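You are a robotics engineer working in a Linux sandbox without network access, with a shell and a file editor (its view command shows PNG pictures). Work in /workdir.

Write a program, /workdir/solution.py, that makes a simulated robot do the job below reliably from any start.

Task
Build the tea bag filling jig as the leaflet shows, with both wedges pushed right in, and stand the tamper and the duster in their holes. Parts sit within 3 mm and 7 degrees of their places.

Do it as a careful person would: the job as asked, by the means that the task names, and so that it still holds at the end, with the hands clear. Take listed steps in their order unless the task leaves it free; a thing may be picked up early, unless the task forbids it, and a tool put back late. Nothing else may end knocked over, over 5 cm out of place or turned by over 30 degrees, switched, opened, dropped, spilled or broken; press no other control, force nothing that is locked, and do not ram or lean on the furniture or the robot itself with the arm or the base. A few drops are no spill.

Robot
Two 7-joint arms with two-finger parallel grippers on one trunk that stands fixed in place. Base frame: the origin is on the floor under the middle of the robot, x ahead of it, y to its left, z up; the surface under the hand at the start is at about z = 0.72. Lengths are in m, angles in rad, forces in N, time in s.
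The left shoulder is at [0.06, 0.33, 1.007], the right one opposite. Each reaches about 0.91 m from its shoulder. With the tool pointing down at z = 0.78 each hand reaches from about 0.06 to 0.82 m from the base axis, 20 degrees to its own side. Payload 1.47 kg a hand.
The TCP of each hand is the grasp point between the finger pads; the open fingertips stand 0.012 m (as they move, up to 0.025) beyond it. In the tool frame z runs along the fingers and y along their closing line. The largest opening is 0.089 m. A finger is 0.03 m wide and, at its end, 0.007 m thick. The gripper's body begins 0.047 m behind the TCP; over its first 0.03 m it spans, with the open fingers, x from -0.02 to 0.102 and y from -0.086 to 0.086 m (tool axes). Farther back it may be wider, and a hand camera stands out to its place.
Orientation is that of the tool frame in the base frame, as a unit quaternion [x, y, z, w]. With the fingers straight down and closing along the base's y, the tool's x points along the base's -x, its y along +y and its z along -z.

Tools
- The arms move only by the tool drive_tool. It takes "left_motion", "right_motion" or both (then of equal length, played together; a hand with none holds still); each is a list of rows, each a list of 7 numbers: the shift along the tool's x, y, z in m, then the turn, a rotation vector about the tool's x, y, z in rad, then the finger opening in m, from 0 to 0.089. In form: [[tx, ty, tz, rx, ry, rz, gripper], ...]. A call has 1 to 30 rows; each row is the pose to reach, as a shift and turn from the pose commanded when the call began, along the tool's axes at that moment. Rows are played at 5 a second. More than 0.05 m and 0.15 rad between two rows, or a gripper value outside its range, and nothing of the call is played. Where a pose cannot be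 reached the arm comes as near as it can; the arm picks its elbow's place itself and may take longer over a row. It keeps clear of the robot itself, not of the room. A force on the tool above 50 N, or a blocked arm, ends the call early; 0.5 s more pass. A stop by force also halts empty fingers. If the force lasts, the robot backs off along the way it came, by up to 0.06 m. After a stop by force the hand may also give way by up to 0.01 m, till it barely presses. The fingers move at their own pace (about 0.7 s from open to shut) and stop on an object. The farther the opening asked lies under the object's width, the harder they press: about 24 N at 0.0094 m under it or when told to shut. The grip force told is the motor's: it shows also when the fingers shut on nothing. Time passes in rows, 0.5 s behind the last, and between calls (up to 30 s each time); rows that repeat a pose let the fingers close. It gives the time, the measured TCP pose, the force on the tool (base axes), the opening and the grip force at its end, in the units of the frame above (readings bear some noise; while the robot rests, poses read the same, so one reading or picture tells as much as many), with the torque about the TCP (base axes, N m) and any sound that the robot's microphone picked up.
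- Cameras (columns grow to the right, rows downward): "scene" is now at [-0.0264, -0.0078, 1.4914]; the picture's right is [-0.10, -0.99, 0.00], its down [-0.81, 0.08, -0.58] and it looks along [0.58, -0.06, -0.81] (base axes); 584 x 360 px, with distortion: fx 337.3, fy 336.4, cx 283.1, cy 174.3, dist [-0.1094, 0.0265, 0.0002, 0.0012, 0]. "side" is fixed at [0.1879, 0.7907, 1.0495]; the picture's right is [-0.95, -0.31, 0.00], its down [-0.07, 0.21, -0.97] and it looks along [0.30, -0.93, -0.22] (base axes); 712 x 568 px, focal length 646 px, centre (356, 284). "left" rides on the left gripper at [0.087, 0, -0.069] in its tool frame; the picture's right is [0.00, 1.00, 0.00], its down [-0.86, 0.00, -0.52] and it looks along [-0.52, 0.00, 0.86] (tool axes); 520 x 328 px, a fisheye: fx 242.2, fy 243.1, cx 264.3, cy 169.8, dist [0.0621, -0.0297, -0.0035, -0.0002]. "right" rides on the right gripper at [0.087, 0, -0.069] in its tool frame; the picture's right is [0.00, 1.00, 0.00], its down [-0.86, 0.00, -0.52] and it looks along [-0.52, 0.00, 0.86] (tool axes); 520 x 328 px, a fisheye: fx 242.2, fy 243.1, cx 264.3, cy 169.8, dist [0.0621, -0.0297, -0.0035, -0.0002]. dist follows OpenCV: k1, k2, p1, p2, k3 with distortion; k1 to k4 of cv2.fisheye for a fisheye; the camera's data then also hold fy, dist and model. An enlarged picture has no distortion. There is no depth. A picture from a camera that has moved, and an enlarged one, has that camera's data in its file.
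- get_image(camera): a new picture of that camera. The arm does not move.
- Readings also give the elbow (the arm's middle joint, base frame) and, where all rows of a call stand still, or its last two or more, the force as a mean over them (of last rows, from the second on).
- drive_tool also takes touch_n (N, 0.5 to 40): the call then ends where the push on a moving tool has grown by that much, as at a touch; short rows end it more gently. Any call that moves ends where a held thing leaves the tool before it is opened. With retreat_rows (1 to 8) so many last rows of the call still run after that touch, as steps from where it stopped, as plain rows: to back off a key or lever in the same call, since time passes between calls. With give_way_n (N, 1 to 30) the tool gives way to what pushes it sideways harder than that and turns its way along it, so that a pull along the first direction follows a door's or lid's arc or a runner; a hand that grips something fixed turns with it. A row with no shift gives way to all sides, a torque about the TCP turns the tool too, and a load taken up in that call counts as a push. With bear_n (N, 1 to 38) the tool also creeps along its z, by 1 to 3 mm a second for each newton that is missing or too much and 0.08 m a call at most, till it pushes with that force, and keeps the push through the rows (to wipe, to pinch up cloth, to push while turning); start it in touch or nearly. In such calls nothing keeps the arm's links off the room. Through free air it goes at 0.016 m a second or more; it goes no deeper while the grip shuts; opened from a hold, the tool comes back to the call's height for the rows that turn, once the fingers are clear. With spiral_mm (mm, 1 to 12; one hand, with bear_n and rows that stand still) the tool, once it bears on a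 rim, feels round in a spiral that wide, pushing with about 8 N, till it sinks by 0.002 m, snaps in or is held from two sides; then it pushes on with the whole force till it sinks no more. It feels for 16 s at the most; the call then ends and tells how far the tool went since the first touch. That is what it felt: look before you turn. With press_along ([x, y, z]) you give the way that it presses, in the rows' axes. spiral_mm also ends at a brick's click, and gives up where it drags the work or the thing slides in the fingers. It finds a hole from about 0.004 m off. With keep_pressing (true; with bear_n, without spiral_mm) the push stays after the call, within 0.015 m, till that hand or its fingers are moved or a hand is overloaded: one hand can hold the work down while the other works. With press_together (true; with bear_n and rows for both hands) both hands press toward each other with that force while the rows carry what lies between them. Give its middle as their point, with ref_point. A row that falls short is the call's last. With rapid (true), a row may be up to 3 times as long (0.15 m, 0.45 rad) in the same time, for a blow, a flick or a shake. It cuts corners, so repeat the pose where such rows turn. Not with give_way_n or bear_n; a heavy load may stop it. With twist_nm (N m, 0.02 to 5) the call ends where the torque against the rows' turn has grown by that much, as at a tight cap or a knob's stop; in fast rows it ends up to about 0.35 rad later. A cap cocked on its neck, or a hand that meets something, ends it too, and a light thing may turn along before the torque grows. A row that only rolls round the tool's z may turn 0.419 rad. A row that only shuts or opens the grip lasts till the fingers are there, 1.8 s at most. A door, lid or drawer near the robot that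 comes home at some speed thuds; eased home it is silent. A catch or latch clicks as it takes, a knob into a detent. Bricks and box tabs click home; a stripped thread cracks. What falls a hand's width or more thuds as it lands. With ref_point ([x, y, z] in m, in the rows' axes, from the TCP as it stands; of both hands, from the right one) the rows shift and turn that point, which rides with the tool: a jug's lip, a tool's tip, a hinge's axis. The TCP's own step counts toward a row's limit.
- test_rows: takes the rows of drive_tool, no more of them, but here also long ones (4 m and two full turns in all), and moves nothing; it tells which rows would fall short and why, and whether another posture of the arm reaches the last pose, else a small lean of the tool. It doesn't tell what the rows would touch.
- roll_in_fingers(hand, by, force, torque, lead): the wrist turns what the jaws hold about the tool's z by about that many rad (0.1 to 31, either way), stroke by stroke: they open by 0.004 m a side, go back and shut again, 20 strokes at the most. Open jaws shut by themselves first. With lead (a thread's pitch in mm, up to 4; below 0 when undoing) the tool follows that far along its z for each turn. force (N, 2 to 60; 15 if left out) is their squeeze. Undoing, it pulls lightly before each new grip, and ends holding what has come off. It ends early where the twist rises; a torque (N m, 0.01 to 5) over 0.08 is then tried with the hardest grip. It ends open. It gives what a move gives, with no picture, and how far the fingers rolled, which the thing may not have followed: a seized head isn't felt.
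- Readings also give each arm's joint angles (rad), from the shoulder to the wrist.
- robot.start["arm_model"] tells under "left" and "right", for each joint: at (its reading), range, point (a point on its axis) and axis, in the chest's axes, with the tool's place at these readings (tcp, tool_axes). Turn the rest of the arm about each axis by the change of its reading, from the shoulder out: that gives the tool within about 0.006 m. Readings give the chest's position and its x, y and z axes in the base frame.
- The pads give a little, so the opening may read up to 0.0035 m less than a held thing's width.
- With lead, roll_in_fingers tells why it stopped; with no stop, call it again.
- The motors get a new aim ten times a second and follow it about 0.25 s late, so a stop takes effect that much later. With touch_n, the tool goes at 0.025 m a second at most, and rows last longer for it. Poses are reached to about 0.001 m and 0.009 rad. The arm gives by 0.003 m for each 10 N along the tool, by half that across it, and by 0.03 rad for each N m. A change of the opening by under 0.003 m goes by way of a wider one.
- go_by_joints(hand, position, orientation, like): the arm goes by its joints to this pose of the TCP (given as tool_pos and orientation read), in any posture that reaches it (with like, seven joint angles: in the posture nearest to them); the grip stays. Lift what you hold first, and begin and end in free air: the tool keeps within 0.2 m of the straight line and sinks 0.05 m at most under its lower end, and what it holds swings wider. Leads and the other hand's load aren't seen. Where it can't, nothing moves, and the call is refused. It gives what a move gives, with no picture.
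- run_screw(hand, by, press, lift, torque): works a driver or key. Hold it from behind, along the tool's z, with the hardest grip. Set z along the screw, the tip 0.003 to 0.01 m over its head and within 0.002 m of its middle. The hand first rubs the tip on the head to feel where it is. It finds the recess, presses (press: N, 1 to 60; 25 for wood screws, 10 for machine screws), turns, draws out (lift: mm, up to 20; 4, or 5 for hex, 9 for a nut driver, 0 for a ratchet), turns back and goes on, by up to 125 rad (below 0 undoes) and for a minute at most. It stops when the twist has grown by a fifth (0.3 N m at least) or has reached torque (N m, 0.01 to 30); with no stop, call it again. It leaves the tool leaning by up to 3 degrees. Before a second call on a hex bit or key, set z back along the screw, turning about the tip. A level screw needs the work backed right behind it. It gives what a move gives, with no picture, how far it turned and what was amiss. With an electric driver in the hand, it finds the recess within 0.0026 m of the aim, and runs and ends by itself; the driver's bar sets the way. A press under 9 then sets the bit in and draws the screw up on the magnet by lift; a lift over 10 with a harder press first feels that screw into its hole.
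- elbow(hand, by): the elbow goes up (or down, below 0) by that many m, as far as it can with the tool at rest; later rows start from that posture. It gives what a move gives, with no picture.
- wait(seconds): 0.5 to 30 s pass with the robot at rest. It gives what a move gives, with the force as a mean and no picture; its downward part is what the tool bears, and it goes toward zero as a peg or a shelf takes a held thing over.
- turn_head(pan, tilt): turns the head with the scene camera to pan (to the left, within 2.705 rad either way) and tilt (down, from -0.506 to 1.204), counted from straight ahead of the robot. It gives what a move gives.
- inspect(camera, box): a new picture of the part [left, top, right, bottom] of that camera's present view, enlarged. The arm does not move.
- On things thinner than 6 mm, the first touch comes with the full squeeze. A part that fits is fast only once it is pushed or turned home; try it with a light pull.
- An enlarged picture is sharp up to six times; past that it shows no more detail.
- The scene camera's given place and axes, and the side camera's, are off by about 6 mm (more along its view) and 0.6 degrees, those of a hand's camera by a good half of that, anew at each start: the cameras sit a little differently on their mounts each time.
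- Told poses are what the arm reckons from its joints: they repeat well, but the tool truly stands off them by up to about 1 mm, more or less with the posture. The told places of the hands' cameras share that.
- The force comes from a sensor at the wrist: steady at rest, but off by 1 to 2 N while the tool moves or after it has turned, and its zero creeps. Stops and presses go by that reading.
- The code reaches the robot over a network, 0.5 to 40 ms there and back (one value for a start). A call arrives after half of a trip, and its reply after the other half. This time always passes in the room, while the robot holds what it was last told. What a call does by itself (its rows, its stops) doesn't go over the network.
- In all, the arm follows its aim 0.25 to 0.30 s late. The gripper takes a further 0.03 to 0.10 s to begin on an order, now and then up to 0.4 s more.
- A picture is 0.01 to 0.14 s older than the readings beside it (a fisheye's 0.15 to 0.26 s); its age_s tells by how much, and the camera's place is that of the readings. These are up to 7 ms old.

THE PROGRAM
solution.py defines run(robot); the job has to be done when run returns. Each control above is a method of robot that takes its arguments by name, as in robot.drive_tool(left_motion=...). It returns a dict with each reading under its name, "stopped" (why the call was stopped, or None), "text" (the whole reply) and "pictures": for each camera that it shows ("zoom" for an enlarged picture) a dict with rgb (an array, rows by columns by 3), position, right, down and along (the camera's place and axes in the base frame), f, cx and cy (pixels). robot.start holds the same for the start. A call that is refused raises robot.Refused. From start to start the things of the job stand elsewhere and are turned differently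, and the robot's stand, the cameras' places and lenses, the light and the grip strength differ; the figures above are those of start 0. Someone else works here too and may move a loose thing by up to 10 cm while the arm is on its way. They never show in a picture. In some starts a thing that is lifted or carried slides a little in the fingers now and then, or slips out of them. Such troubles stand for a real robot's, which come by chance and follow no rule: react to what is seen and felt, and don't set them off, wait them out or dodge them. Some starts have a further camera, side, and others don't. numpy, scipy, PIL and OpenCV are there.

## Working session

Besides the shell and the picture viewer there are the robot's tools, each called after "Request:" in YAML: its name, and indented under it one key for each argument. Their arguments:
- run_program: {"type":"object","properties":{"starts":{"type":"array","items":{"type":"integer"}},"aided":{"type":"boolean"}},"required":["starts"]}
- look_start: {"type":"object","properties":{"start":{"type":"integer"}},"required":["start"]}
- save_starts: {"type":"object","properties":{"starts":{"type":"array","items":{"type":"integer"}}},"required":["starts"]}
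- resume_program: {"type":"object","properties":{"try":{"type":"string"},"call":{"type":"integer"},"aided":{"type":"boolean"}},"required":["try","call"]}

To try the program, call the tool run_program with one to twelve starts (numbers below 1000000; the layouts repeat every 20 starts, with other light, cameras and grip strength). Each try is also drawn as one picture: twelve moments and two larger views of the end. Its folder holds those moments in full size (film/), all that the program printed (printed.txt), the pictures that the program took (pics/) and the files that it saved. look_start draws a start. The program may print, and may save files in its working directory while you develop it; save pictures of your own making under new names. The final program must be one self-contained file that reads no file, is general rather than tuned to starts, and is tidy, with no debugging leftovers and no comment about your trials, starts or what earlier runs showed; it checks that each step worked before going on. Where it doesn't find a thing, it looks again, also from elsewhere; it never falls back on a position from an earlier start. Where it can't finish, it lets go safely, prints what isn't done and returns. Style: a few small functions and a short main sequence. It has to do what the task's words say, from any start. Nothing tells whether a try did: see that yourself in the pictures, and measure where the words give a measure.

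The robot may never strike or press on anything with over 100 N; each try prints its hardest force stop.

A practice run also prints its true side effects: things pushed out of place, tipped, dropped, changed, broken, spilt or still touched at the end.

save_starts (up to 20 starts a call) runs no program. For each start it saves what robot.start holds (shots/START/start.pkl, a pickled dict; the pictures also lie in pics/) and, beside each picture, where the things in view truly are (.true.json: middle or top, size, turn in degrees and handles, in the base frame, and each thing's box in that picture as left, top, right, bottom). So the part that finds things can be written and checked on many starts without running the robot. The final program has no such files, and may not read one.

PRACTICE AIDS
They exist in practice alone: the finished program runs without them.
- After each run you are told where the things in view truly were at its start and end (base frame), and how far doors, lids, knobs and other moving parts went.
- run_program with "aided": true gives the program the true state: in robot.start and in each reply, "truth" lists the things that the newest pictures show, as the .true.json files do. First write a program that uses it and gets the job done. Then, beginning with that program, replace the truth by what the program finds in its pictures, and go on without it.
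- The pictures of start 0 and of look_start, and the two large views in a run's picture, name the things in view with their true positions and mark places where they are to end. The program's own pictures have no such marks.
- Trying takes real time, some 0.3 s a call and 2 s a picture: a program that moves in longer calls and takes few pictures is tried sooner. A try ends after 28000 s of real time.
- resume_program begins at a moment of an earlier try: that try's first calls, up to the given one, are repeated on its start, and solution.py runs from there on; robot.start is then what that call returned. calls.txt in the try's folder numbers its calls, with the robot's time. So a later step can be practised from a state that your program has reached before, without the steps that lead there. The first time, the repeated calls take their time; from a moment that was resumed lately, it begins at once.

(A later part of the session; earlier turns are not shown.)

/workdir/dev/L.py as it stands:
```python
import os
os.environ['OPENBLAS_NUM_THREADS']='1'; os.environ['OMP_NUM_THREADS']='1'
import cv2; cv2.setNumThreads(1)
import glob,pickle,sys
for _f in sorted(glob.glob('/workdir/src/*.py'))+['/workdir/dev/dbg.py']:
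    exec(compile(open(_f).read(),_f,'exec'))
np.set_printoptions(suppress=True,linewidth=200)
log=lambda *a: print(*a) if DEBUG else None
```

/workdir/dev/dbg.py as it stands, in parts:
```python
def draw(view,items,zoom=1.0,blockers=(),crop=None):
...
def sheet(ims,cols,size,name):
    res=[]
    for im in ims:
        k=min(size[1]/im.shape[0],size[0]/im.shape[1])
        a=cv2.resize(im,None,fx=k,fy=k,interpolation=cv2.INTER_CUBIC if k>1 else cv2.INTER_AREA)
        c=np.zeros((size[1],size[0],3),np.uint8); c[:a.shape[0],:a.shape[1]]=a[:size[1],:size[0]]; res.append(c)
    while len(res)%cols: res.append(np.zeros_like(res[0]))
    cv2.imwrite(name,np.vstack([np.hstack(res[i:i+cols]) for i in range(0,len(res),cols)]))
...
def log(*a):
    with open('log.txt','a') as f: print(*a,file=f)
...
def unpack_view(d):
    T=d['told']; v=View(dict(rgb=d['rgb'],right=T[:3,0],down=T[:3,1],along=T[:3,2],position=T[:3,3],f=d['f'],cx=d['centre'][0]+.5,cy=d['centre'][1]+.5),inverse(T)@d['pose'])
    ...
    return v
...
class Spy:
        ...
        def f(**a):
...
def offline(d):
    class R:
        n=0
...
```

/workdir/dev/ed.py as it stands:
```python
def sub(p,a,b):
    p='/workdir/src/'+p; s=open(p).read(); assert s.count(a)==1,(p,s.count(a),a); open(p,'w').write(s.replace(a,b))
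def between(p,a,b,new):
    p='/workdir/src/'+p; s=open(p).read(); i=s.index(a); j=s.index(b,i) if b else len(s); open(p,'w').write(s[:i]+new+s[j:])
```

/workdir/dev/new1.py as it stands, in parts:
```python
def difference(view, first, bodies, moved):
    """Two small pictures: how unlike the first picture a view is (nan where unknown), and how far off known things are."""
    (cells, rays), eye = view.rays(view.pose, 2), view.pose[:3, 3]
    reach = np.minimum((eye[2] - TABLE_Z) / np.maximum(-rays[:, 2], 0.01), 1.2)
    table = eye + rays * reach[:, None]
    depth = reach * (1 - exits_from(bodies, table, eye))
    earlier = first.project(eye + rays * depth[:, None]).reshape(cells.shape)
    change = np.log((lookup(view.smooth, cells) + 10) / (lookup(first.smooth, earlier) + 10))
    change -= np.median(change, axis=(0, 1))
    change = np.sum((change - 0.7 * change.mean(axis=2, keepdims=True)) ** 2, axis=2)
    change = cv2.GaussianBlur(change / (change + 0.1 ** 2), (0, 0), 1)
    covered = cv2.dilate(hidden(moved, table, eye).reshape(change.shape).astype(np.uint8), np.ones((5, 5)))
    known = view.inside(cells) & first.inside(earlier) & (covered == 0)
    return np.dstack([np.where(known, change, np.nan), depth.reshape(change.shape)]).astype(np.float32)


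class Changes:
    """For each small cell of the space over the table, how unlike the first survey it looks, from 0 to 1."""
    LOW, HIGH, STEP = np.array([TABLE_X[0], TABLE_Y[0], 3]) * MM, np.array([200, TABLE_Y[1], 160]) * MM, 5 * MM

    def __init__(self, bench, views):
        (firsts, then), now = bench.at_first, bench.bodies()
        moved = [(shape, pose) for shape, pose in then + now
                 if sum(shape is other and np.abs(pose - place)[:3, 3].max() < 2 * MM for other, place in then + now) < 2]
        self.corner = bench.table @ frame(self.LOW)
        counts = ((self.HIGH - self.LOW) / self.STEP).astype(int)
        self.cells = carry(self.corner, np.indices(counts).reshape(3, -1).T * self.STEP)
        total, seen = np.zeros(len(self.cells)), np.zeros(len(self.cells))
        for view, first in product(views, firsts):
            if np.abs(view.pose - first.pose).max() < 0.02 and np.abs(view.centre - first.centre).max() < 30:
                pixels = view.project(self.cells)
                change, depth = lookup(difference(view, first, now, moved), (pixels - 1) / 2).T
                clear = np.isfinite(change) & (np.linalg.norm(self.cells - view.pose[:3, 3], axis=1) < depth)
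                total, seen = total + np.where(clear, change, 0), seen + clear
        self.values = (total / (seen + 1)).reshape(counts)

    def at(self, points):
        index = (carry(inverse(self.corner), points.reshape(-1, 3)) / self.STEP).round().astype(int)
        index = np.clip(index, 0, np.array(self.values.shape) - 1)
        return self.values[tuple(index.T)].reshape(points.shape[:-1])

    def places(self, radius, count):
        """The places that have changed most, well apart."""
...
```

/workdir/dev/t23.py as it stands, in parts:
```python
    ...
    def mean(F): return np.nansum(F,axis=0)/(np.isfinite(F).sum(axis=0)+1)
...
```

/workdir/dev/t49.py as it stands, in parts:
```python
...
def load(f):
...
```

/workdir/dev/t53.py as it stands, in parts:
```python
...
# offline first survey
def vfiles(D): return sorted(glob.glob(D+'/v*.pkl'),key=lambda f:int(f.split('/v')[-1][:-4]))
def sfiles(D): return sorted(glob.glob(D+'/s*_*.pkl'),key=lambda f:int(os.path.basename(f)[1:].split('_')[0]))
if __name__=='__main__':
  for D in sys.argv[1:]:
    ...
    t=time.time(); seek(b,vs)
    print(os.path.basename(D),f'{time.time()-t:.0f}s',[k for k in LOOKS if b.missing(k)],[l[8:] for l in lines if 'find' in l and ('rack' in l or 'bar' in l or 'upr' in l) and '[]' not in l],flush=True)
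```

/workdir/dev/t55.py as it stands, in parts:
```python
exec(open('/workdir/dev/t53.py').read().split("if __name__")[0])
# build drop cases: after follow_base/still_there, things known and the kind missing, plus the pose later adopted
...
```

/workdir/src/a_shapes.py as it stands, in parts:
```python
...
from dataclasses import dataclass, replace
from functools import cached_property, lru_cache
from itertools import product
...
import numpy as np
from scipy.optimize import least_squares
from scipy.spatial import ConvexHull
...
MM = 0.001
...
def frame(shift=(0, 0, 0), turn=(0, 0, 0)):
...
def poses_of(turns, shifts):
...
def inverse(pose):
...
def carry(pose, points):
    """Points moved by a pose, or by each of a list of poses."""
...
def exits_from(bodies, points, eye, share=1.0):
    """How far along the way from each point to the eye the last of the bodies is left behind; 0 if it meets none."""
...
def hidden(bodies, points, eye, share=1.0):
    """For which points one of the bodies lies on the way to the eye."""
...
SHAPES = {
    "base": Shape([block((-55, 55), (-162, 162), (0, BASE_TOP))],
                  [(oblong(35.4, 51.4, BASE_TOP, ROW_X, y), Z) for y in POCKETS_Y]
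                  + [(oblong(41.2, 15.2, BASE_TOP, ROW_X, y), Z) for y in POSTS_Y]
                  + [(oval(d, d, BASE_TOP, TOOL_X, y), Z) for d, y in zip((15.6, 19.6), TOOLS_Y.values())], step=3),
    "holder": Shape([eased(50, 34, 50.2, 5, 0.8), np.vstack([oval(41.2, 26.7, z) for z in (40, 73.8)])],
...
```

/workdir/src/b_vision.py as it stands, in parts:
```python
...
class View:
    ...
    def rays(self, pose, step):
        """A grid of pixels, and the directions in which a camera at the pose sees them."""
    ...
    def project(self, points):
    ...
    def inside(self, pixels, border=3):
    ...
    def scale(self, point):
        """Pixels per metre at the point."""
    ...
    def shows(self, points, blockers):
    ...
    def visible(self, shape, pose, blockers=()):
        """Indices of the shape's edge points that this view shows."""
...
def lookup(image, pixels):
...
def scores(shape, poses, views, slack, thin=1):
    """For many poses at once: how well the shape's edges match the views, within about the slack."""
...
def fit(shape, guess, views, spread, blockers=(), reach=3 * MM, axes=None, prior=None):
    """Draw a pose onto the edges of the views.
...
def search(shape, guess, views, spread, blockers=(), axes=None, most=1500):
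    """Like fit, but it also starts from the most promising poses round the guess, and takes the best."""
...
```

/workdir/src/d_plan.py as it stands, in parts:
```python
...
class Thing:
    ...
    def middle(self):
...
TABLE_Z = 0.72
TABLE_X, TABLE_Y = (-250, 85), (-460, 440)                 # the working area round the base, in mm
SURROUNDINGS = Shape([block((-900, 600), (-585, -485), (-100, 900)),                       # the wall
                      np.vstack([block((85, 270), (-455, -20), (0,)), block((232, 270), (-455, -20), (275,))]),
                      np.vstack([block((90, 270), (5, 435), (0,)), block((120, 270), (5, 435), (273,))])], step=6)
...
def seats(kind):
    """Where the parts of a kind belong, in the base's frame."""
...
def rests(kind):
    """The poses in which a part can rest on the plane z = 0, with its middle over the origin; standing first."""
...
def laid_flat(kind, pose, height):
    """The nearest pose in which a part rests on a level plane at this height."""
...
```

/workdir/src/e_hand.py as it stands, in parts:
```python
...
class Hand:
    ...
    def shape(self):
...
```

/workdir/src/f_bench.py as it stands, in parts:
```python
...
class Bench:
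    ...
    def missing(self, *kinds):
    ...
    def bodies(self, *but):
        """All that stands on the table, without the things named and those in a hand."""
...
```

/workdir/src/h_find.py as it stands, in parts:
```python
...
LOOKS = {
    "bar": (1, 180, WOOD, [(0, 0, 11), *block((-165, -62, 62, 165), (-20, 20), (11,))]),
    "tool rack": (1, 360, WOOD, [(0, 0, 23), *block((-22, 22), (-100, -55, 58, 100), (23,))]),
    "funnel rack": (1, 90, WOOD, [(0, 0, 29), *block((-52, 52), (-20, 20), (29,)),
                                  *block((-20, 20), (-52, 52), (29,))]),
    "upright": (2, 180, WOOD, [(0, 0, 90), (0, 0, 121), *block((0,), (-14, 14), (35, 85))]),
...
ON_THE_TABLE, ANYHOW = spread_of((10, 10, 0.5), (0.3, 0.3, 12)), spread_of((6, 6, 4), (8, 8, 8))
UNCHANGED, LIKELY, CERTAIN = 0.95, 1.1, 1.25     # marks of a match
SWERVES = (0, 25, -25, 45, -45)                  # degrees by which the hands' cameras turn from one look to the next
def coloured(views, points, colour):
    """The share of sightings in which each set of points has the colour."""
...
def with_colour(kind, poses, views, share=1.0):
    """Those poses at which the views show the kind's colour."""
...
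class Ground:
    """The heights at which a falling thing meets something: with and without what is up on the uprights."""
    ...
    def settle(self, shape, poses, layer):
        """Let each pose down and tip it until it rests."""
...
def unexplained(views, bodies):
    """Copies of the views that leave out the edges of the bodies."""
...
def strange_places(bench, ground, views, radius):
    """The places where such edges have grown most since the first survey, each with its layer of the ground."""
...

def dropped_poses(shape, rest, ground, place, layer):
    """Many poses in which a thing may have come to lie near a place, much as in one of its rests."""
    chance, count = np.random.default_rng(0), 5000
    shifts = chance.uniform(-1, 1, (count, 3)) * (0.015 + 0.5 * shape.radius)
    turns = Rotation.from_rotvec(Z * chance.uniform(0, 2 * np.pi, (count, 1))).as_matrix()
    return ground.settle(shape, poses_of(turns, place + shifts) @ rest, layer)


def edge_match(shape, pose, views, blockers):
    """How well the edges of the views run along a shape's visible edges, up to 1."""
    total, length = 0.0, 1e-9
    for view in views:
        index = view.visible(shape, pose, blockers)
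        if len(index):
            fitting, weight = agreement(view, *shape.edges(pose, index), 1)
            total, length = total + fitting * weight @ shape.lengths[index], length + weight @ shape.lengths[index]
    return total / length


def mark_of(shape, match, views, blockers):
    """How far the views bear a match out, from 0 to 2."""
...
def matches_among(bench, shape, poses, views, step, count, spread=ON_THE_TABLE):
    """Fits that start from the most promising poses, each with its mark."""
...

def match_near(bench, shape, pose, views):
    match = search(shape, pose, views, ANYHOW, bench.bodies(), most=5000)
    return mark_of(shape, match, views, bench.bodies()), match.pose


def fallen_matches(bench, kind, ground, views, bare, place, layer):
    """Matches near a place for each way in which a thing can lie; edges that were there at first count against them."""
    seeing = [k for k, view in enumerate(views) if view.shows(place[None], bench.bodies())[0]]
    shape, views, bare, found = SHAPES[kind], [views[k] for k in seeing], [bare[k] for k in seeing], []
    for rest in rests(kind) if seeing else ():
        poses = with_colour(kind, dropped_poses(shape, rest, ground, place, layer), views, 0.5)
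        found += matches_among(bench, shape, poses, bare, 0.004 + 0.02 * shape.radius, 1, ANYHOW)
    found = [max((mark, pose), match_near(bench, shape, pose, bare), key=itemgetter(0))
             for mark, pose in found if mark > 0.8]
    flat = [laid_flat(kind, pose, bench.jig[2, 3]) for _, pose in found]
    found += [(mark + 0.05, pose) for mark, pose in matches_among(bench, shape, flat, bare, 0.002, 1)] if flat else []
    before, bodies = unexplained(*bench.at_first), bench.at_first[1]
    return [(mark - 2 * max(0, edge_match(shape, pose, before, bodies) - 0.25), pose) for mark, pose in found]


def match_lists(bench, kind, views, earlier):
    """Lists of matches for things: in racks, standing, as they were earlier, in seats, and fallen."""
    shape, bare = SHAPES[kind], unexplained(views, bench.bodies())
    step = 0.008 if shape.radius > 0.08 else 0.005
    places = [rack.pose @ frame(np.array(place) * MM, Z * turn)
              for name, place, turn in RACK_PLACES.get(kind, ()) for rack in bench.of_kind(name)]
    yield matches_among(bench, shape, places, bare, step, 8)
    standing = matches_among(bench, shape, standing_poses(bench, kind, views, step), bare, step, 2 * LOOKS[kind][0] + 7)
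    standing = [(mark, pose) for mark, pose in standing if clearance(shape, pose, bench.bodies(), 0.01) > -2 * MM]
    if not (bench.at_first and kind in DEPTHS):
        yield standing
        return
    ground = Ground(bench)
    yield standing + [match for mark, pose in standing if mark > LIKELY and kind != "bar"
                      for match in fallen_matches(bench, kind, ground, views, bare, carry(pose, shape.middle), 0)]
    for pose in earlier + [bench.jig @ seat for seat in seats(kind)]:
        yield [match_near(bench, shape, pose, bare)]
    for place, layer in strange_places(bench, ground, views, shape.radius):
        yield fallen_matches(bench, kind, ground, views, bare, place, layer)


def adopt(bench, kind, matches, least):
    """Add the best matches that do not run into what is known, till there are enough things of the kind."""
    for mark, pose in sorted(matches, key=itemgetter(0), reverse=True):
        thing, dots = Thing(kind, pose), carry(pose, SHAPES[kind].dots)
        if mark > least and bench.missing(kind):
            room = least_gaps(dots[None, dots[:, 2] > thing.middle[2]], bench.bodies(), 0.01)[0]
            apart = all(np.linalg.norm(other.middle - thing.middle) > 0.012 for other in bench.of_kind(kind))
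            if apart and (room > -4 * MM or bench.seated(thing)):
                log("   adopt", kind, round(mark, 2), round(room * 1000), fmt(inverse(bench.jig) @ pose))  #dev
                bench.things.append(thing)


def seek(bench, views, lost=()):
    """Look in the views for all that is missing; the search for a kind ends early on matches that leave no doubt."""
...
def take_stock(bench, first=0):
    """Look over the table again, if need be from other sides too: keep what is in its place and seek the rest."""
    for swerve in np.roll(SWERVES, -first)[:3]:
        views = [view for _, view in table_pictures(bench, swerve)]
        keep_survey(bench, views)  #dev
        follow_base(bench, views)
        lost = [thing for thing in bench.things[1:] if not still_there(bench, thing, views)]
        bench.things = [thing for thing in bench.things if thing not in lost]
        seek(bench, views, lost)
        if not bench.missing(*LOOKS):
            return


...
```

```bash
cd /workdir; cat > dev/t56.py <<'E'
exec(open('/workdir/dev/t53.py').read().split("if __name__")[0])
from scipy.ndimage import gaussian_filter
if 'Changes' not in globals(): exec(open('/workdir/dev/new1.py').read())
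def case(name):
    c=pickle.load(open(f'/workdir/data/drops/{name}.pkl','rb')); b=offline(pickle.load(open(sfiles(c['D'])[0],'rb')))
    b.at_first=([unpack_view(v) for v in pickle.load(open(vfiles(c['D'])[0],'rb'))['views']],[(SHAPES[k],p) for k,p in c['then']])
    b.jig,b.table,b.things=c['jig'],c['table'],[Thing(*t) for t in c['things']]
    return c,b,[unpack_view(v) for v in pickle.load(open(c['f'],'rb'))['views']]
ALL=[os.path.basename(f)[:-4] for f in sorted(glob.glob('/workdir/data/drops/*.pkl'))]
if __name__=='__main__':
  for name in sys.argv[1:] or ALL:
    c,b,vs=case(name); t=time.time(); ch=Changes(b,vs); k=c['miss'][0]
    tr=[np.round(carry(inverse(b.jig)@p,SHAPES[kk].middle)*1000).astype(int).tolist() for kk,p in c['later'] if kk==k]
    print(name[1:],k,f'{time.time()-t:.0f}s',tr,[round(float(ch.at(carry(p,SHAPES[k].dots*0.8+0.2*SHAPES[k].middle)).mean()),2) for kk,p in c['later'] if kk==k],'|',*[f'{np.round(carry(inverse(b.jig),p)*1000).astype(int).tolist()}{ch.last:.2f}'.replace(' ','') for p in ch.places(SHAPES[k].radius,3)],flush=True)
E
python dev/t56.py
```

```text
17_start1_218 upright 3s [] [] | [-65,50,33]0.52 [-135,25,23]0.20 [-160,-280,23]0.16
17_start3_531 funnel 5s [] [] | [0,260,48]0.45 [-80,250,133]0.26 [-110,220,18]0.26
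17_start5_338 wedge 4s [[-188, 207, 9]] [0.57] | [-185,205,13]0.53 [-190,-105,13]0.41 [-200,-170,13]0.41
17_start5_378 wedge 3s [[-127, 177, 9]] [0.71] | [-130,185,13]0.60 [-190,-105,13]0.41 [-205,-170,13]0.40
17_start5_585 funnel 5s [[-84, 393, 38]] [0.0] | [-180,-100,18]0.27 [-200,-175,18]0.25 [5,-175,23]0.24
17_start6_283 wedge 4s [[-164, 79, 9]] [0.76] | [-155,80,13]0.64 [-145,-275,13]0.36 [-155,-190,18]0.36
17_start6_406 funnel 4s [] [] | [-35,-70,48]0.51 [-30,-30,83]0.36 [-165,-340,28]0.29
17_start6_527 funnel 5s [] [] | [-35,-75,48]0.56 [-25,-20,43]0.34 [-165,-340,28]0.30
18_start22_184 holder 3s [[-92, -220, 38]] [0.18] | [-95,-205,18]0.26 [-201,-230,19]0.19 [-105,-200,68]0.15
18_start22_283 upright 4s [[-68, -366, 21]] [0.43] | [-71,-355,24]0.34 [-101,-345,84]0.18 [-131,-260,34]0.15
18_start22_348 upright 4s [[-79, -241, 21]] [0.35] | [-80,-195,24]0.33 [-76,-280,29]0.22 [-115,-260,79]0.17
18_start22_500 wedge 5s [[-137, 343, 9]] [0.7] | [-140,345,13]0.59 [-156,-250,19]0.47 [-35,180,13]0.46
18_start22_550 bar 5s [[-107, 21, 7]] [0.0] | [-101,-415,74]0.05 [-40,180,33]0.04 [-210,130,29]0.03
18_start22_87 upright 1s [[-102, -302, 64]] [0.0] | [-225,-450,138]0.00 [-150,-460,148]0.00 [-10,-390,63]0.00
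18_start29_96 holder 2s [[-166, -232, 37]] [0.51] | [-150,-225,23]0.52 [-160,-210,68]0.32 [-175,-265,13]0.23
18_start34_228 upright 3s [[-132, -262, 64]] [0.0] | [-130,-370,28]0.18 [-125,-370,118]0.16 [-150,-440,73]0.09
18_start3_231 bar 4s [[-102, -63, 6]] [0.0] | [-160,-165,43]0.06 [-105,-335,38]0.05 [0,-30,68]0.03
19_start36_149 holder 3s [[-65, -403, 37]] [0.0] | [-200,-190,13]0.16 [-150,-170,13]0.12 [-120,-300,18]0.12
19_start36_188 holder 3s [[-65, -404, 37]] [0.0] | [-200,-190,13]0.17 [-150,-175,18]0.12 [-120,-300,18]0.12
19_start36_250 holder 2s [[-80, -288, 37]] [0.21] | [-85,-315,23]0.24 [-200,-190,13]0.17 [-60,-285,53]0.14
19_start57_239 bar 4s [[-109, 19, 6]] [0.06] | [-110,-300,43]0.06 [-130,95,38]0.05 [-160,-80,33]0.03
21_start30_450 funnel 5s [[-91, 260, 37]] [0.0] | [-140,-355,23]0.28 [-130,-235,23]0.25 [10,-180,18]0.23
21_start31_251 wedge 4s [[-85, 232, 9]] [0.76] | [-80,225,8]0.62 [-100,-325,13]0.46 [-155,-205,13]0.37
21_start31_293 wedge 4s [[-158, 267, 9]] [0.71] | [-155,260,8]0.61 [-100,-325,13]0.47 [-155,-205,13]0.36
21_start35_525 tamper 6s [[-77, 63, 24]] [0.55] | [-46,65,38]0.49 [-31,105,123]0.27 [10,-180,18]0.26
21_start35_646 tamper 6s [[-94, 59, 26]] [0.42] | [-65,55,28]0.48 [10,-180,18]0.26 [-110,-305,18]0.24
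24_start71_254 wedge 4s [[-175, 220, 9]] [0.46] | [-175,220,8]0.53 [-100,-330,13]0.47 [-155,-205,13]0.36
24_start71_297 wedge 1s [[-23, 50, 33]] [0.17] | [-100,-325,13]0.36 [-155,-275,93]0.34 [-135,-295,63]0.34
24_start72_160 holder 3s [[-109, -393, 38]] [0.0] | [-220,-85,13]0.15 [-175,-65,13]0.10 [15,-130,38]0.05
24_start72_89 holder 3s [[-108, -396, 38]] [0.0] | [60,-340,38]0.04 [110,-370,23]0.03 [15,-315,48]0.03
25_start94_161 holder 3s [[-85, -393, 37]] [0.0] | [-225,-240,13]0.14 [-170,-225,13]0.12 [-130,-370,118]0.11
25_start94_309 bar 4s [[-102, -3, 6]] [0.0] | [-130,-380,68]0.08 [-145,-205,43]0.04 [0,-45,68]0.03
25_start94_448 wedge 4s [[-181, 236, 9]] [0.73] | [-175,235,8]0.62 [-190,300,13]0.39 [10,-175,13]0.39
26_start85_327 bar 3s [[-101, -24, 6]] [0.0] | [-160,-120,48]0.08 [-130,-325,43]0.05 [0,-20,63]0.03
26_start92_235 upright 4s [[23, -433, 29]] [0.02] | [105,-130,83]0.62 [75,-155,28]0.53 [145,-150,33]0.31
```

```bash
cd /workdir; cat >> dev/new1.py <<'E'


def jittered(shape, poses, count, size, chance):
    """So many poses, each one of the given ones shifted and turned at random by about the size."""
    poses = np.resize(poses, (count, 4, 4))
    turns = Rotation.from_rotvec(chance.normal(0, size / shape.radius, (count, 3))).as_matrix() @ poses[:, :3, :3]
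    middles = carry(poses, shape.middle[None])[:, 0] + chance.normal(0, size, (count, 3))
    return poses_of(turns, middles - turns @ shape.middle)


def propped_matches(bench, shape, changes, views, place):
    """Matches for a thing that leans or lies in any way in the changed space round a place."""
    chance, dots = np.random.default_rng(0), shape.dots[::1 + len(shape.dots) // 80]
    turns = Rotation.random(30000, chance).as_matrix()
    poses = poses_of(turns, place - np.einsum("nij,nj->ni", turns, chance.choice(dots, len(turns))))
    for size in shape.radius * np.array([0.12, 0.08, 0.05]):
        poses = poses[np.argsort(-changes.at(carry(poses, dots)).mean(axis=1))[:len(poses) // 10]]
        poses = jittered(shape, poses, 10000, size, chance)
    found=[]
    for k in range(3):
        marks = scores(shape, poses, views, 0.005-0.001*k, thin=3)
        poses = poses[np.argsort(-marks)[:150]]
        if k<2: poses = jittered(shape, poses, 2000, 0.003-0.001*k, chance)
    found = matches_among(bench, shape, poses, views, 0.004, 1, ANYHOW)
    flips = [frame(shape.middle, axis * np.pi) @ frame(-shape.middle) for axis in (0 * X, X, Y)]
    return [match_near(bench, shape, pose @ flip, views) for _, pose in found for flip in flips]
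E
cat > dev/t57.py <<'E'
exec(open('/workdir/dev/t56.py').read().split("if __name__")[0])
ims=[]
for name in sys.argv[1:]:
    name,_,k=name.partition(':'); c,b,vs=case(name); k=k or c['miss'][0]; shape=SHAPES[k]; ch=Changes(b,vs); t=time.time(); bare=unexplained(vs,b.bodies())
    p=next(ch.places(shape.radius,1)); see=[v for v,w in zip(bare,vs) if w.shows(p[None],b.bodies())[0]]
    found=propped_matches(b,shape,ch,see,p); m,P=max(found,key=itemgetter(0))
    tr=[(np.round(carry(inverse(b.jig)@p,shape.middle)*1000).astype(int).tolist(),np.round(p[:3,2],2).tolist()) for kk,p in c['later'] if kk==k]
    print(name[1:],k,f'{time.time()-t:.0f}s',len(see),np.round([f[0] for f in found],2),np.round(carry(inverse(b.jig)@P,shape.middle)*1000),np.round(P[:3,2],2),round(float(ch.at(carry(P,shape.dots)).mean()),2),tr,flush=True)
    vv=sorted(vs,key=lambda v:-len(v.visible(shape,P,b.bodies()))*v.scale(P[:3,3]))
    ims+=[draw(v,[(shape,P)],3,b.bodies(),40) for v in (vv[0],vv[3])]
sheet(ims,6,(220,220),'v/prop.png')
E
python dev/t57.py 026_start92_235 017_start1_218 017_start3_531 017_start6_406 017_start6_527 021_start35_525 021_start35_646 018_start22_283 018_start22_348 018_start22_500:funnel 017_start6_283 021_start31_251
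```

```text
Traceback (most recent call last):
  File "/workdir/dev/t57.py", line 1, in <module>
    exec(open('/workdir/dev/t56.py').read().split("if __name__")[0])
    ~~~~^^^^^^^^^^^^^^^^^^^^^^^^^^^^^^^^^^^^^^^^^^^^^^^^^^^^^^^^^^^^
  File "<string>", line 1
    exec(open('/workdir/dev/t53.py').read().split("
                                                  ^
SyntaxError: unterminated string literal (detected at line 1)
```

View /workdir/v/prop.png

```text
The path /workdir/v/prop.png does not exist. Please provide a valid path.
```

```bash
cd /workdir; sed -i "1s/.*/exec(open('\/workdir\/dev\/t56.py').read().rsplit('if __name__',1)[0])/" dev/t57.py; python dev/t57.py 026_start92_235 017_start1_218 017_start3_531 017_start6_406 017_start6_527 021_start35_525 021_start35_646 018_start22_283 018_start22_348 018_start22_500:funnel 017_start6_283 021_start31_251
```

```text
26_start92_235 upright 6s 8 [0.9  0.72 0.72] [  95. -151.   56.] [-0.74 -0.   -0.68] 0.64 [([23, -433, 29], [-0.88, -0.46, 0.09])]
17_start1_218 upright 6s 9 [1.57 1.01 1.  ] [-83.  44.  27.] [0.9  0.41 0.14] 0.61 []
17_start3_531 funnel 4s 6 [1.49 0.47 0.47] [  1. 268.  48.] [ 0.59 -0.76  0.28] 0.45 []
17_start6_406 funnel 5s 8 [1.51 0.62 0.65] [-30. -47.  42.] [-0.62 -0.74  0.28] 0.63 []
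17_start6_527 funnel 7s 10 [1.52 0.59 0.58] [-30. -47.  42.] [-0.62 -0.73  0.28] 0.63 []
21_start35_525 tamper 6s 10 [1.77 1.43 1.42] [-77.  63.  24.] [0.92 0.09 0.39] 0.53 [([-77, 63, 24], [0.92, 0.09, 0.39])]
21_start35_646 tamper 5s 10 [1.   0.66 0.57] [-61.  58.  -2.] [ 0.06 -0.14  0.99] 0.61 [([-94, 59, 26], [0.89, -0.11, 0.45])]
18_start22_283 upright 5s 6 [0.63 0.62 0.62] [ -69. -367.   20.] [ 0.44 -0.48  0.76] 0.41 [([-68, -366, 21], [0.42, -0.91, 0.0])]
18_start22_348 upright 7s 10 [0.77 0.69 0.69] [ -80. -191.  -28.] [ 0.01 -0.    1.  ] 0.63 [([-79, -241, 21], [-0.01, 1.0, -0.0])]
18_start22_500 funnel 5s 8 [1.27 0.61 0.35] [-157. -263.   18.] [0.76 0.58 0.28] 0.48 [([-156, -264, 18], [0.76, 0.59, 0.29])]
17_start6_283 wedge 5s 8 [1.45 1.66 0.76] [-164.   79.    8.] [-0.07 -0.01  1.  ] 0.66 [([-164, 79, 9], [-0.0, 0.0, 1.0])]
21_start31_251 wedge 5s 9 [1.21 0.95 0.76] [-85. 232.  12.] [ 0.3  -0.07  0.95] 0.69 [([-85, 232, 9], [-0.0, 0.0, 1.0])]
```

View /workdir/v/prop.png

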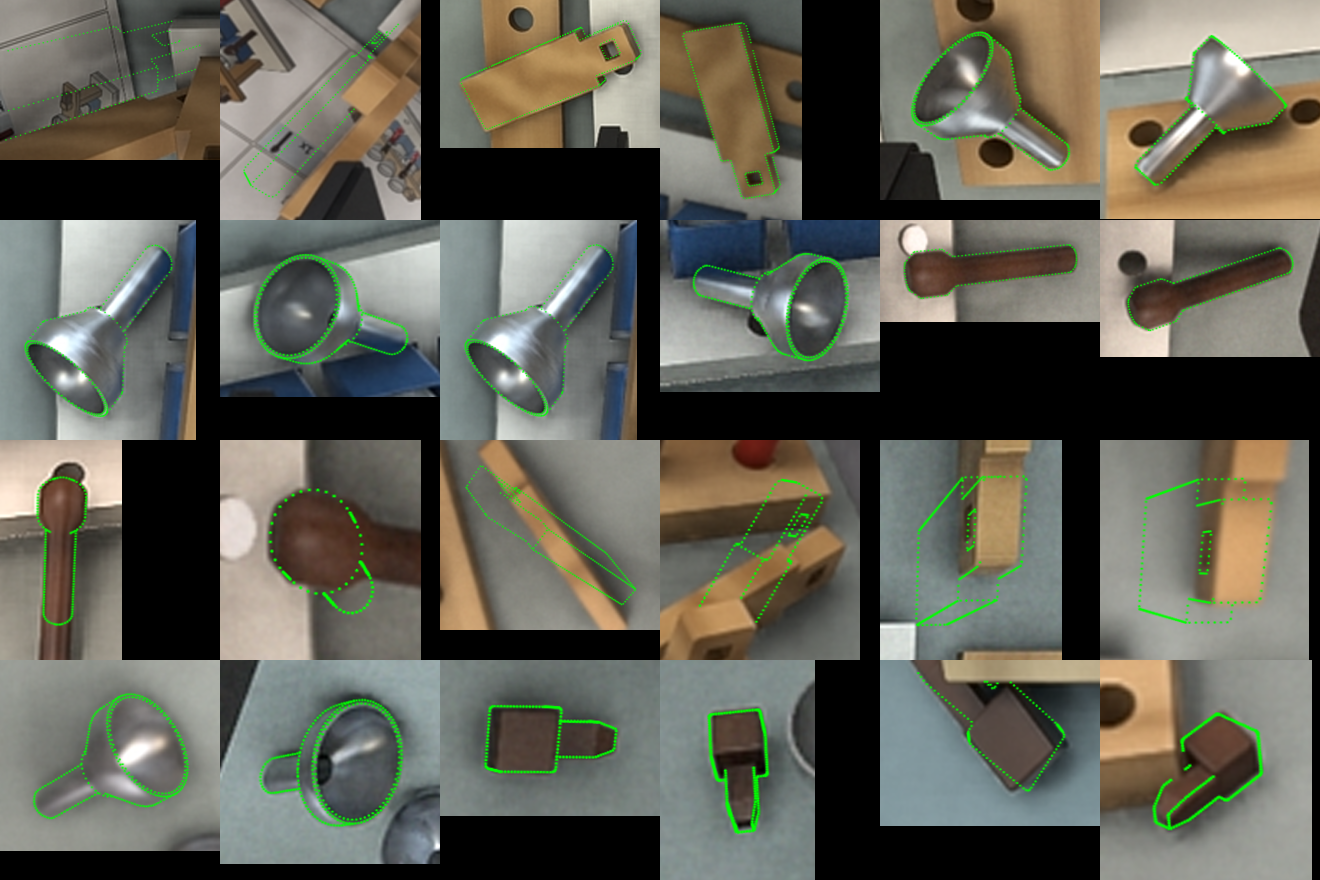

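```bash
cd /workdir; python - <<'E'
s=open('dev/new1.py').read()
s=s.replace("difference(view, first, now, moved)","difference(view, first, now + [(SURROUNDINGS, bench.table)], moved)")
s=s.replace("self.values = (total / (seen + 1)).reshape(counts)","self.values = np.pad((total / (seen + 1)).reshape(counts)[1:-1, 1:-1, 1:-1], 1)")
s=s.replace("TABLE_Y[0], 3])","TABLE_Y[0], -2])")
s=s.replace("def propped_matches(bench, shape,","def propped_matches(bench, kind,").replace("    chance, dots = np.random.default_rng(0), shape.dots[::1 + len(shape.dots) // 80]","    shape, chance = SHAPES[kind], np.random.default_rng(0)\n    dots = shape.dots[::1 + len(shape.dots) // 80]")
s=s.replace("""        poses = poses[np.argsort(-changes.at(carry(poses, dots)).mean(axis=1))[:len(poses) // 10]]
""","""        marks = changes.at(carry(poses, dots)).mean(axis=1)
        marks *= 0.5 + coloured(VS, carry(poses, np.array(LOOKS[kind][3]) * MM), LOOKS[kind][2])
        poses = poses[np.argsort(-marks)[:len(poses) // 10]]
""")
open('dev/new1.py','w').write(s)
s=open('dev/t57.py').read().replace("propped_matches(b,shape,","propped_matches(b,k,").replace("    found=","    VS=[w for w in vs if w.shows(p[None],b.bodies())[0]]\n    found=")
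open('dev/t57.py','w').write(s)
E
python dev/t57.py 026_start92_235 017_start1_218 017_start3_531 017_start6_406 021_start35_525 021_start35_646 018_start22_283 018_start22_348 018_start22_500:funnel 017_start6_283 021_start31_251 018_start29_96 019_start36_250
```

```text
26_start92_235 upright 7s 8 [1.65 1.23 1.23] [  80. -125.   75.] [-0.74 -0.   -0.67] 0.66 [([23, -433, 29], [-0.88, -0.46, 0.09])]
17_start1_218 upright 9s 9 [1.57 1.01 1.01] [-83.  44.  27.] [0.9  0.41 0.14] 0.6 []
17_start3_531 funnel 5s 6 [1.49 0.5  0.5 ] [  1. 268.  48.] [ 0.59 -0.76  0.28] 0.42 []
17_start6_406 funnel 6s 8 [1.51 0.63 0.66] [-30. -47.  42.] [-0.62 -0.74  0.28] 0.64 []
21_start35_525 tamper 7s 10 [1.77 1.43 1.43] [-77.  63.  24.] [0.92 0.09 0.37] 0.52 [([-77, 63, 24], [0.92, 0.09, 0.39])]
21_start35_646 tamper 7s 10 [0.76 0.67 0.66] [-92.  59.  47.] [ 0.92 -0.18 -0.36] 0.5 [([-94, 59, 26], [0.89, -0.11, 0.45])]
18_start22_283 upright 5s 6 [1.3  1.43 1.43] [ -68. -366.   20.] [ 0.42 -0.91  0.  ] 0.24 [([-68, -366, 21], [0.42, -0.91, 0.0])]
18_start22_348 upright 10s 10 [1.49 1.64 1.61] [ -79. -241.   21.] [-0.    1.   -0.01] 0.34 [([-79, -241, 21], [-0.01, 1.0, -0.0])]
18_start22_500 funnel 6s 8 [1.29 0.53 0.51] [-157. -263.   18.] [0.77 0.58 0.27] 0.44 [([-156, -264, 18], [0.76, 0.59, 0.29])]
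17_start6_283 wedge 5s 8 [1.68 1.26 0.85] [-164.   79.    8.] [-0.03 -0.    1.  ] 0.45 [([-164, 79, 9], [-0.0, 0.0, 1.0])]
21_start31_251 wedge 5s 9 [1.24 1.12 0.75] [-85. 231.  13.] [0.34 0.18 0.92] 0.61 [([-85, 232, 9], [-0.0, 0.0, 1.0])]
18_start29_96 holder 7s 7 [1.72 1.08 1.07] [-166. -231.   39.] [0.01 0.01 1.  ] 0.47 [([-166, -232, 37], [0.0, 0.0, 1.0])]
19_start36_250 holder 6s 6 [1.62 1.13 1.13] [ -80. -288.   39.] [0.   0.01 1.  ] 0.28 [([-80, -288, 37], [0.0, -0.0, 1.0])]
```

```bash
cd /workdir; cat > /tmp/e.py <<'E'
exec(open('/workdir/dev/ed.py').read())
sub('a_shapes.py','from scipy.optimize import','from scipy.ndimage import gaussian_filter\nfrom scipy.optimize import')
sub('h_find.py','def edge_match(','''def difference(view, first, bodies, moved):
    """At every other pixel: how unlike the first picture a view is (nan if unknown), and how far off the bodies are."""
    (cells, rays), eye = view.rays(view.pose, 2), view.pose[:3, 3]
    reach = np.minimum((eye[2] - TABLE_Z) / np.maximum(-rays[:, 2], 0.01), 1.2)
    table = eye + rays * reach[:, None]
    depth = reach * (1 - exits_from(bodies, table, eye))
    earlier = first.project(eye + rays * depth[:, None]).reshape(cells.shape)
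    change = np.log((lookup(view.smooth, cells) + 10) / (lookup(first.smooth, earlier) + 10))
    change -= np.median(change, axis=(0, 1))
    change = np.sum((change - 0.7 * change.mean(axis=2, keepdims=True)) ** 2, axis=2)      # shadows count for less
    change = cv2.GaussianBlur(change / (change + 0.1 ** 2), (0, 0), 1)
    covered = cv2.dilate(hidden(moved, table, eye).reshape(change.shape).astype(np.uint8), np.ones((5, 5)))
    known = view.inside(cells) & first.inside(earlier) & (covered == 0)
    return np.dstack([np.where(known, change, np.nan), depth.reshape(change.shape)]).astype(np.float32)


class Changes:
    """For each small cell of the space over the table: how unlike the first survey it looks, from 0 to 1."""
    LOW, HIGH, STEP = np.array([TABLE_X[0], TABLE_Y[0], -2]) * MM, np.array([200, TABLE_Y[1], 180]) * MM, 5 * MM

    def __init__(self, bench, views):
        (firsts, then), now = bench.at_first, bench.bodies()
        moved = [(shape, pose) for these, those in ((then, now), (now, then)) for shape, pose in these
                 if not any(shape is other and np.abs(pose - place)[:3, 3].max() < 2 * MM for other, place in those)]
        self.corner, counts = bench.table @ frame(self.LOW), ((self.HIGH - self.LOW) / self.STEP).astype(int)
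        self.cells = carry(self.corner, np.indices(counts).reshape(3, -1).T * self.STEP)
        total, seen = np.zeros((2, len(self.cells)))
        for view, first in product(views, firsts):
            if np.abs(view.pose - first.pose).max() < 0.02 and np.abs(view.centre - first.centre).max() < 30:
                small = difference(view, first, now + [(SURROUNDINGS, bench.table)], moved)
                change, depth = lookup(small, (view.project(self.cells) - 1) / 2).T
                clear = np.isfinite(change) & (np.linalg.norm(self.cells - view.pose[:3, 3], axis=1) < depth)
                total, seen = total + np.where(clear, change, 0), seen + clear
        self.values = np.pad((total / (seen + 1)).reshape(counts)[1:-1, 1:-1, 1:-1], 1)

    def at(self, points):
        index = (carry(inverse(self.corner), points.reshape(-1, 3)) / self.STEP).round().astype(int)
        return self.values[tuple(np.clip(index, 0, np.array(self.values.shape) - 1).T)].reshape(points.shape[:-1])

    def places(self, radius):
        """The places that have changed most, well apart."""
        marks = gaussian_filter(self.values ** 2, 0.2 * radius / self.STEP, mode="constant").ravel()
        for _ in range(3):
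            place = self.cells[marks.argmax()]
            log("   changed", np.round(carry(inverse(self.corner), place) * 1000 + self.LOW * 1000), round(marks.max(), 2))  #dev
            yield place
            marks[np.linalg.norm(self.cells - place, axis=1) < max(radius, 0.03)] = 0


def bred(shape, poses, marks, count, size, chance):
    """So many new poses: the best tenth of the old ones, shifted and turned at random by about the size."""
    poses = np.resize(poses[np.argsort(-marks)[:count // 10]], (count, 4, 4))
    turns = Rotation.from_rotvec(chance.normal(0, size / shape.radius, (count, 3))).as_matrix() @ poses[:, :3, :3]
    middles = carry(poses, shape.middle[None])[:, 0] + chance.normal(0, size, (count, 3))
    return poses_of(turns, middles - turns @ shape.middle)


def propped_poses(kind, changes, place, views, bare):
    """Lists of poses, one for each way round, in which a thing may lean or lie in the changed space at a place."""
    shape, chance, (colour, cores) = SHAPES[kind], np.random.default_rng(0), LOOKS[kind][2:]
    dots, turns = shape.dots[::1 + len(shape.dots) // 80], Rotation.random(30000, chance).as_matrix()
    poses = poses_of(turns, place - np.einsum("nij,nj->ni", turns, chance.choice(dots, len(turns))))
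    for size in shape.radius * np.array([0.12, 0.08, 0.05]):
        marks = changes.at(carry(poses, dots)).mean(axis=1)
        marks *= 0.5 + coloured(views, carry(poses, np.array(cores) * MM), colour)
        poses = bred(shape, poses, marks, 15000, size, chance)
    for size in (3 * MM, 2 * MM):
        poses = bred(shape, poses, scores(shape, poses, bare, size + 2 * MM, thin=3), 1500, size, chance)
    return [poses @ frame(shape.middle, axis * np.pi) @ frame(-shape.middle) for axis in (0 * X, X, Y)]


def edge_match(''')
between('h_find.py','def dropped_poses(','def difference(','''def dropped_poses(kind, ground, layer, place, views, _):
    """Lists of poses, one for each of its rests, in which a thing may have come to lie near a place."""
    shape, chance, count = SHAPES[kind], np.random.default_rng(0), 5000
    shifts = chance.uniform(-1, 1, (count, 3)) * (0.015 + 0.5 * shape.radius)
    poses = poses_of(Rotation.from_rotvec(Z * chance.uniform(0, 2 * np.pi, (count, 1))).as_matrix(), place + shifts)
    return [with_colour(kind, ground.settle(shape, poses @ rest, layer), views, 0.5) for rest in rests(kind)]


''')
between('h_find.py','def fallen_matches(','    found = [max((mark','''def fallen_matches(bench, kind, views, bare, place, guesses):
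    """Matches near a place for each list of guesses; edges that were there at first count against them."""
    seeing = [k for k, view in enumerate(views) if view.shows(place[None], bench.bodies())[0]]
    shape, views, bare, found = SHAPES[kind], [views[k] for k in seeing], [bare[k] for k in seeing], []
    for poses in guesses(place, views, bare) if seeing else ():
        found += matches_among(bench, shape, poses, bare, 0.004 + 0.02 * shape.radius, 1, ANYHOW)
''')
between('h_find.py','    ground = Ground(bench)','def adopt(','''    ground, fallen = Ground(bench), partial(fallen_matches, bench, kind, views, bare)
    yield standing + [match for mark, pose in standing if mark > LIKELY and kind != "bar"
                      for match in fallen(carry(pose, shape.middle), partial(dropped_poses, kind, ground, 0))]
    for pose in earlier + [bench.jig @ seat for seat in seats(kind)]:
        yield [match_near(bench, shape, pose, bare)]
    changes = Changes(bench, views)
    for place in changes.places(shape.radius):
        yield (fallen(place, partial(propped_poses, kind, changes))
               + fallen(place, partial(dropped_poses, kind, ground, 0)))
    for place, layer in strange_places(bench, ground, views, shape.radius):
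        yield fallen(place, partial(dropped_poses, kind, ground, layer))


''')
sub('a_shapes.py','cached_property, lru_cache','cached_property, lru_cache, partial')
sub('h_find.py','''    for swerve in np.roll(SWERVES, -first)[:3]:
''','''    swerves = np.roll(SWERVES, -first)
    for swerve in dict.fromkeys((swerves[0], 0, *swerves[1:3])):
''')
E
python /tmp/e.py; cat > dev/t58.py <<'E'
exec(open('/workdir/dev/t56.py').read().rsplit('if __name__',1)[0])
c,b,vs=case('026_start92_235'); vs=[unpack_view(v) for v in pickle.load(open(c['D']+'/v271.pkl','rb'))['views']]
sn=pickle.load(open(c['D']+'/s271_upright.pkl','rb')); P=c['later'][0][1]; shape=SHAPES['upright']; b.things=[Thing(*t) for t in sn['things'] if not np.allclose(t[1],P)]
bare=unexplained(vs,b.bodies()); before=unexplained(*b.at_first); ims=[]
for v,w in zip(vs,bare):
    i=v.visible(shape,P,b.bodies()); j=w.visible(shape,P,b.bodies())
    if len(i)>5: print(len(i),len(j),round(edge_match(shape,P,[w],b.bodies()),2),w.shows(carry(b.jig,np.array([[.055,-.388,.035]])),b.bodies()),v.shows(carry(b.jig,np.array([[.055,-.388,.035]])),b.bodies())); ims.append(draw(v,[(shape,P)],3,b.bodies(),60))
print('all',mark_of(shape,fit(shape,P,bare,ANYHOW,b.bodies()),bare,b.bodies()),'before',edge_match(shape,P,before,b.at_first[1]))
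sheet(ims,4,(300,260),'v/fp.png')
E
python dev/t58.py
```

```text
233 207 0.03 [False] [False]
113 89 -0.02 [False] [False]
66 38 0.58 [False] [False]
204 169 0.66 [False] [False]
240 204 0.15 [False] [False]
158 143 0.29 [False] [False]
22 17 0.41 [False] [False]
235 220 -0.04 [False] [False]
all 0.42424148151532093 before 0.02008405184874211
```

View /workdir/v/fp.png

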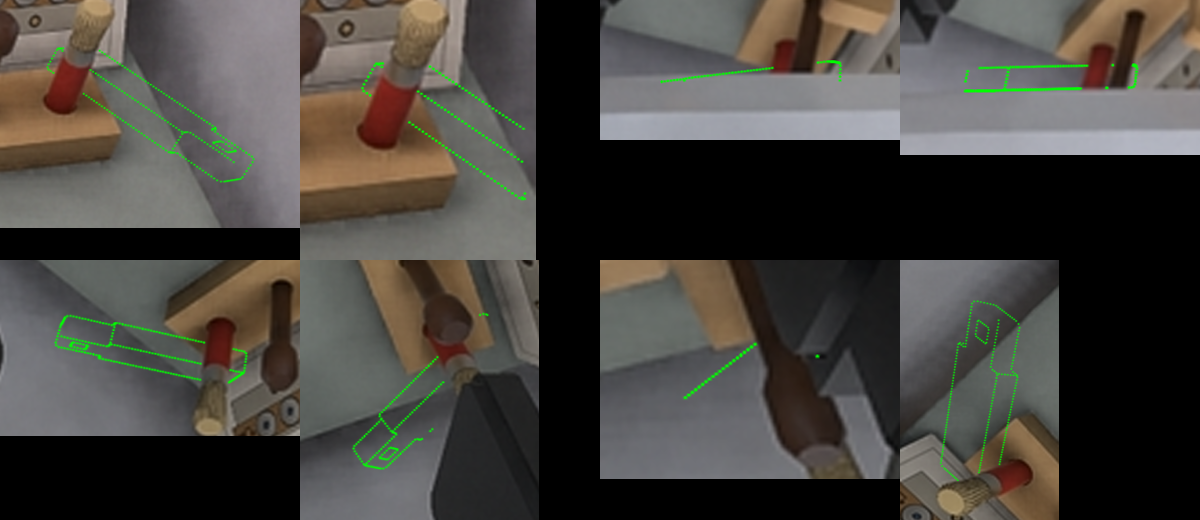

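```bash
cd /workdir; cat > /tmp/e.py <<'E'
exec(open('/workdir/dev/ed.py').read())
between('h_find.py','def match_near(','def match_lists(','''def match_near(bench, shape, pose, views, most=5000):
    match = search(shape, pose, views, ANYHOW, bench.bodies(), most=most)
    return mark_of(shape, match, views, bench.bodies()), match.pose


def fallen_matches(bench, kind, views, bare, place, guesses):
    """Matches near a place for each list of guesses; edges that were there at first count against them."""
    seeing = [k for k, view in enumerate(views) if view.shows(place[None], bench.bodies())[0]]
    shape, rough, (views, near) = SHAPES[kind], [], ([these[k] for k in seeing] for these in (views, bare))
    for poses in guesses(place, views, near) if len(seeing) > 1 else ():
        rough += matches_among(bench, shape, poses, near, 0.004 + 0.02 * shape.radius, 1, ANYHOW)
    found = [match_near(bench, shape, pose, bare) for mark, pose in rough if mark > 0.8]
    flat = [laid_flat(kind, pose, bench.jig[2, 3]) for _, pose in found]
    found += [(mark + 0.05, pose) for mark, pose in matches_among(bench, shape, flat, bare, 0.002, 1)] if flat else []
    before, bodies = unexplained(*bench.at_first), bench.at_first[1]
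    return [(mark - 2 * max(0, edge_match(shape, pose, before, bodies) - 0.25), pose) for mark, pose in found]


''')
sub('h_find.py','def match_near(bench, shape, pose, views, most=5000):\n    match = search(shape, pose, views, ANYHOW, bench.bodies(), most=most)','def match_near(bench, shape, pose, views):\n    match = search(shape, pose, views, ANYHOW, bench.bodies(), most=5000)')
E
python /tmp/e.py; cat > dev/t59.py <<'E'
exec(open('/workdir/dev/t56.py').read().rsplit('if __name__',1)[0])
for name in sys.argv[1:]:
    c,b,vs=case(name); lines=[]; log=lambda *a: lines.append(' '.join(map(str,a))); n=len(b.things); t=time.time()
    seek(b,vs,[Thing(*x) for x in c['lost']])
    out=[]
    for th in b.things[n:]:
        mk=[l.split()[2] for l in lines if 'adopt '+th.kind in l]; tr=[p for k,p in c['later'] if k==th.kind]
        err=f'{np.linalg.norm(carry(tr[0],SHAPES[th.kind].middle)-th.middle)*1000:.1f}mm {np.degrees(np.arccos(min(1,tr[0][:3,2]@th.pose[:3,2]))):.0f}d' if tr else ''
        out.append(f'{th.kind} {mk} {np.round(carry(inverse(b.jig),th.middle)*1000).astype(int)} {err}')
    print(name[1:],f'{time.time()-t:.0f}s','lists',sum('find' in l for l in lines),*out,'MISSING'*b.missing(*LOOKS),flush=True)
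E
(python dev/t59.py 026_start92_235 017_start1_218 017_start3_531 017_start6_406 021_start35_525 021_start35_646 024_start71_297 > /tmp/a.txt &  python dev/t59.py 018_start22_283 018_start22_348 018_start22_500 017_start6_283 021_start31_251 021_start31_293 025_start94_448 017_start5_338 024_start71_254 > /tmp/b.txt; wait); cat /tmp/a.txt /tmp/b.txt
```

```text
26_start92_235 35s lists 6 upright ['1.65'] [  80 -125   75] 316.2mm 53d 
17_start1_218 31s lists 6 upright ['1.6'] [-83  44  26]  
17_start3_531 28s lists 8 funnel ['1.44'] [  1 268  48]  
17_start6_406 35s lists 8 funnel ['1.51'] [-30 -47  42]  
21_start35_525 26s lists 5 tamper ['1.8'] [-77  63  24] 0.1mm 1d 
21_start35_646 23s lists 5 tamper ['1.75'] [-92  58  22] 3.8mm 7d 
24_start71_297 37s lists 9 wedge ['1.63'] [-23  50  32] 0.1mm 1d 
18_start22_283 35s lists 6 upright ['1.53'] [ -68 -366   20] 0.6mm 0d 
18_start22_348 35s lists 6 upright ['1.49'] [ -79 -243   21] 1.2mm 173d 
18_start22_500 50s lists 10 funnel ['1.3'] [-157 -263   18] 1.3mm 1d wedge ['1.6'] [-137  343    9] 0.4mm 0d 
17_start6_283 16s lists 2 wedge ['1.71'] [-164   79    9] 0.0mm 0d 
21_start31_251 31s lists 6 wedge ['1.51'] [-84 233   9] 0.9mm 90d 
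21_start31_293 14s lists 2 wedge ['1.65'] [-158  267    9] 0.2mm 0d 
25_start94_448 16s lists 2 wedge ['1.61'] [-181  236    9] 0.1mm 0d 
17_start5_338 13s lists 2 wedge ['1.47'] [-188  207    9] 0.3mm 0d 
24_start71_254 15s lists 2 wedge ['1.59'] [-175  220    9] 0.0mm 0d 
```

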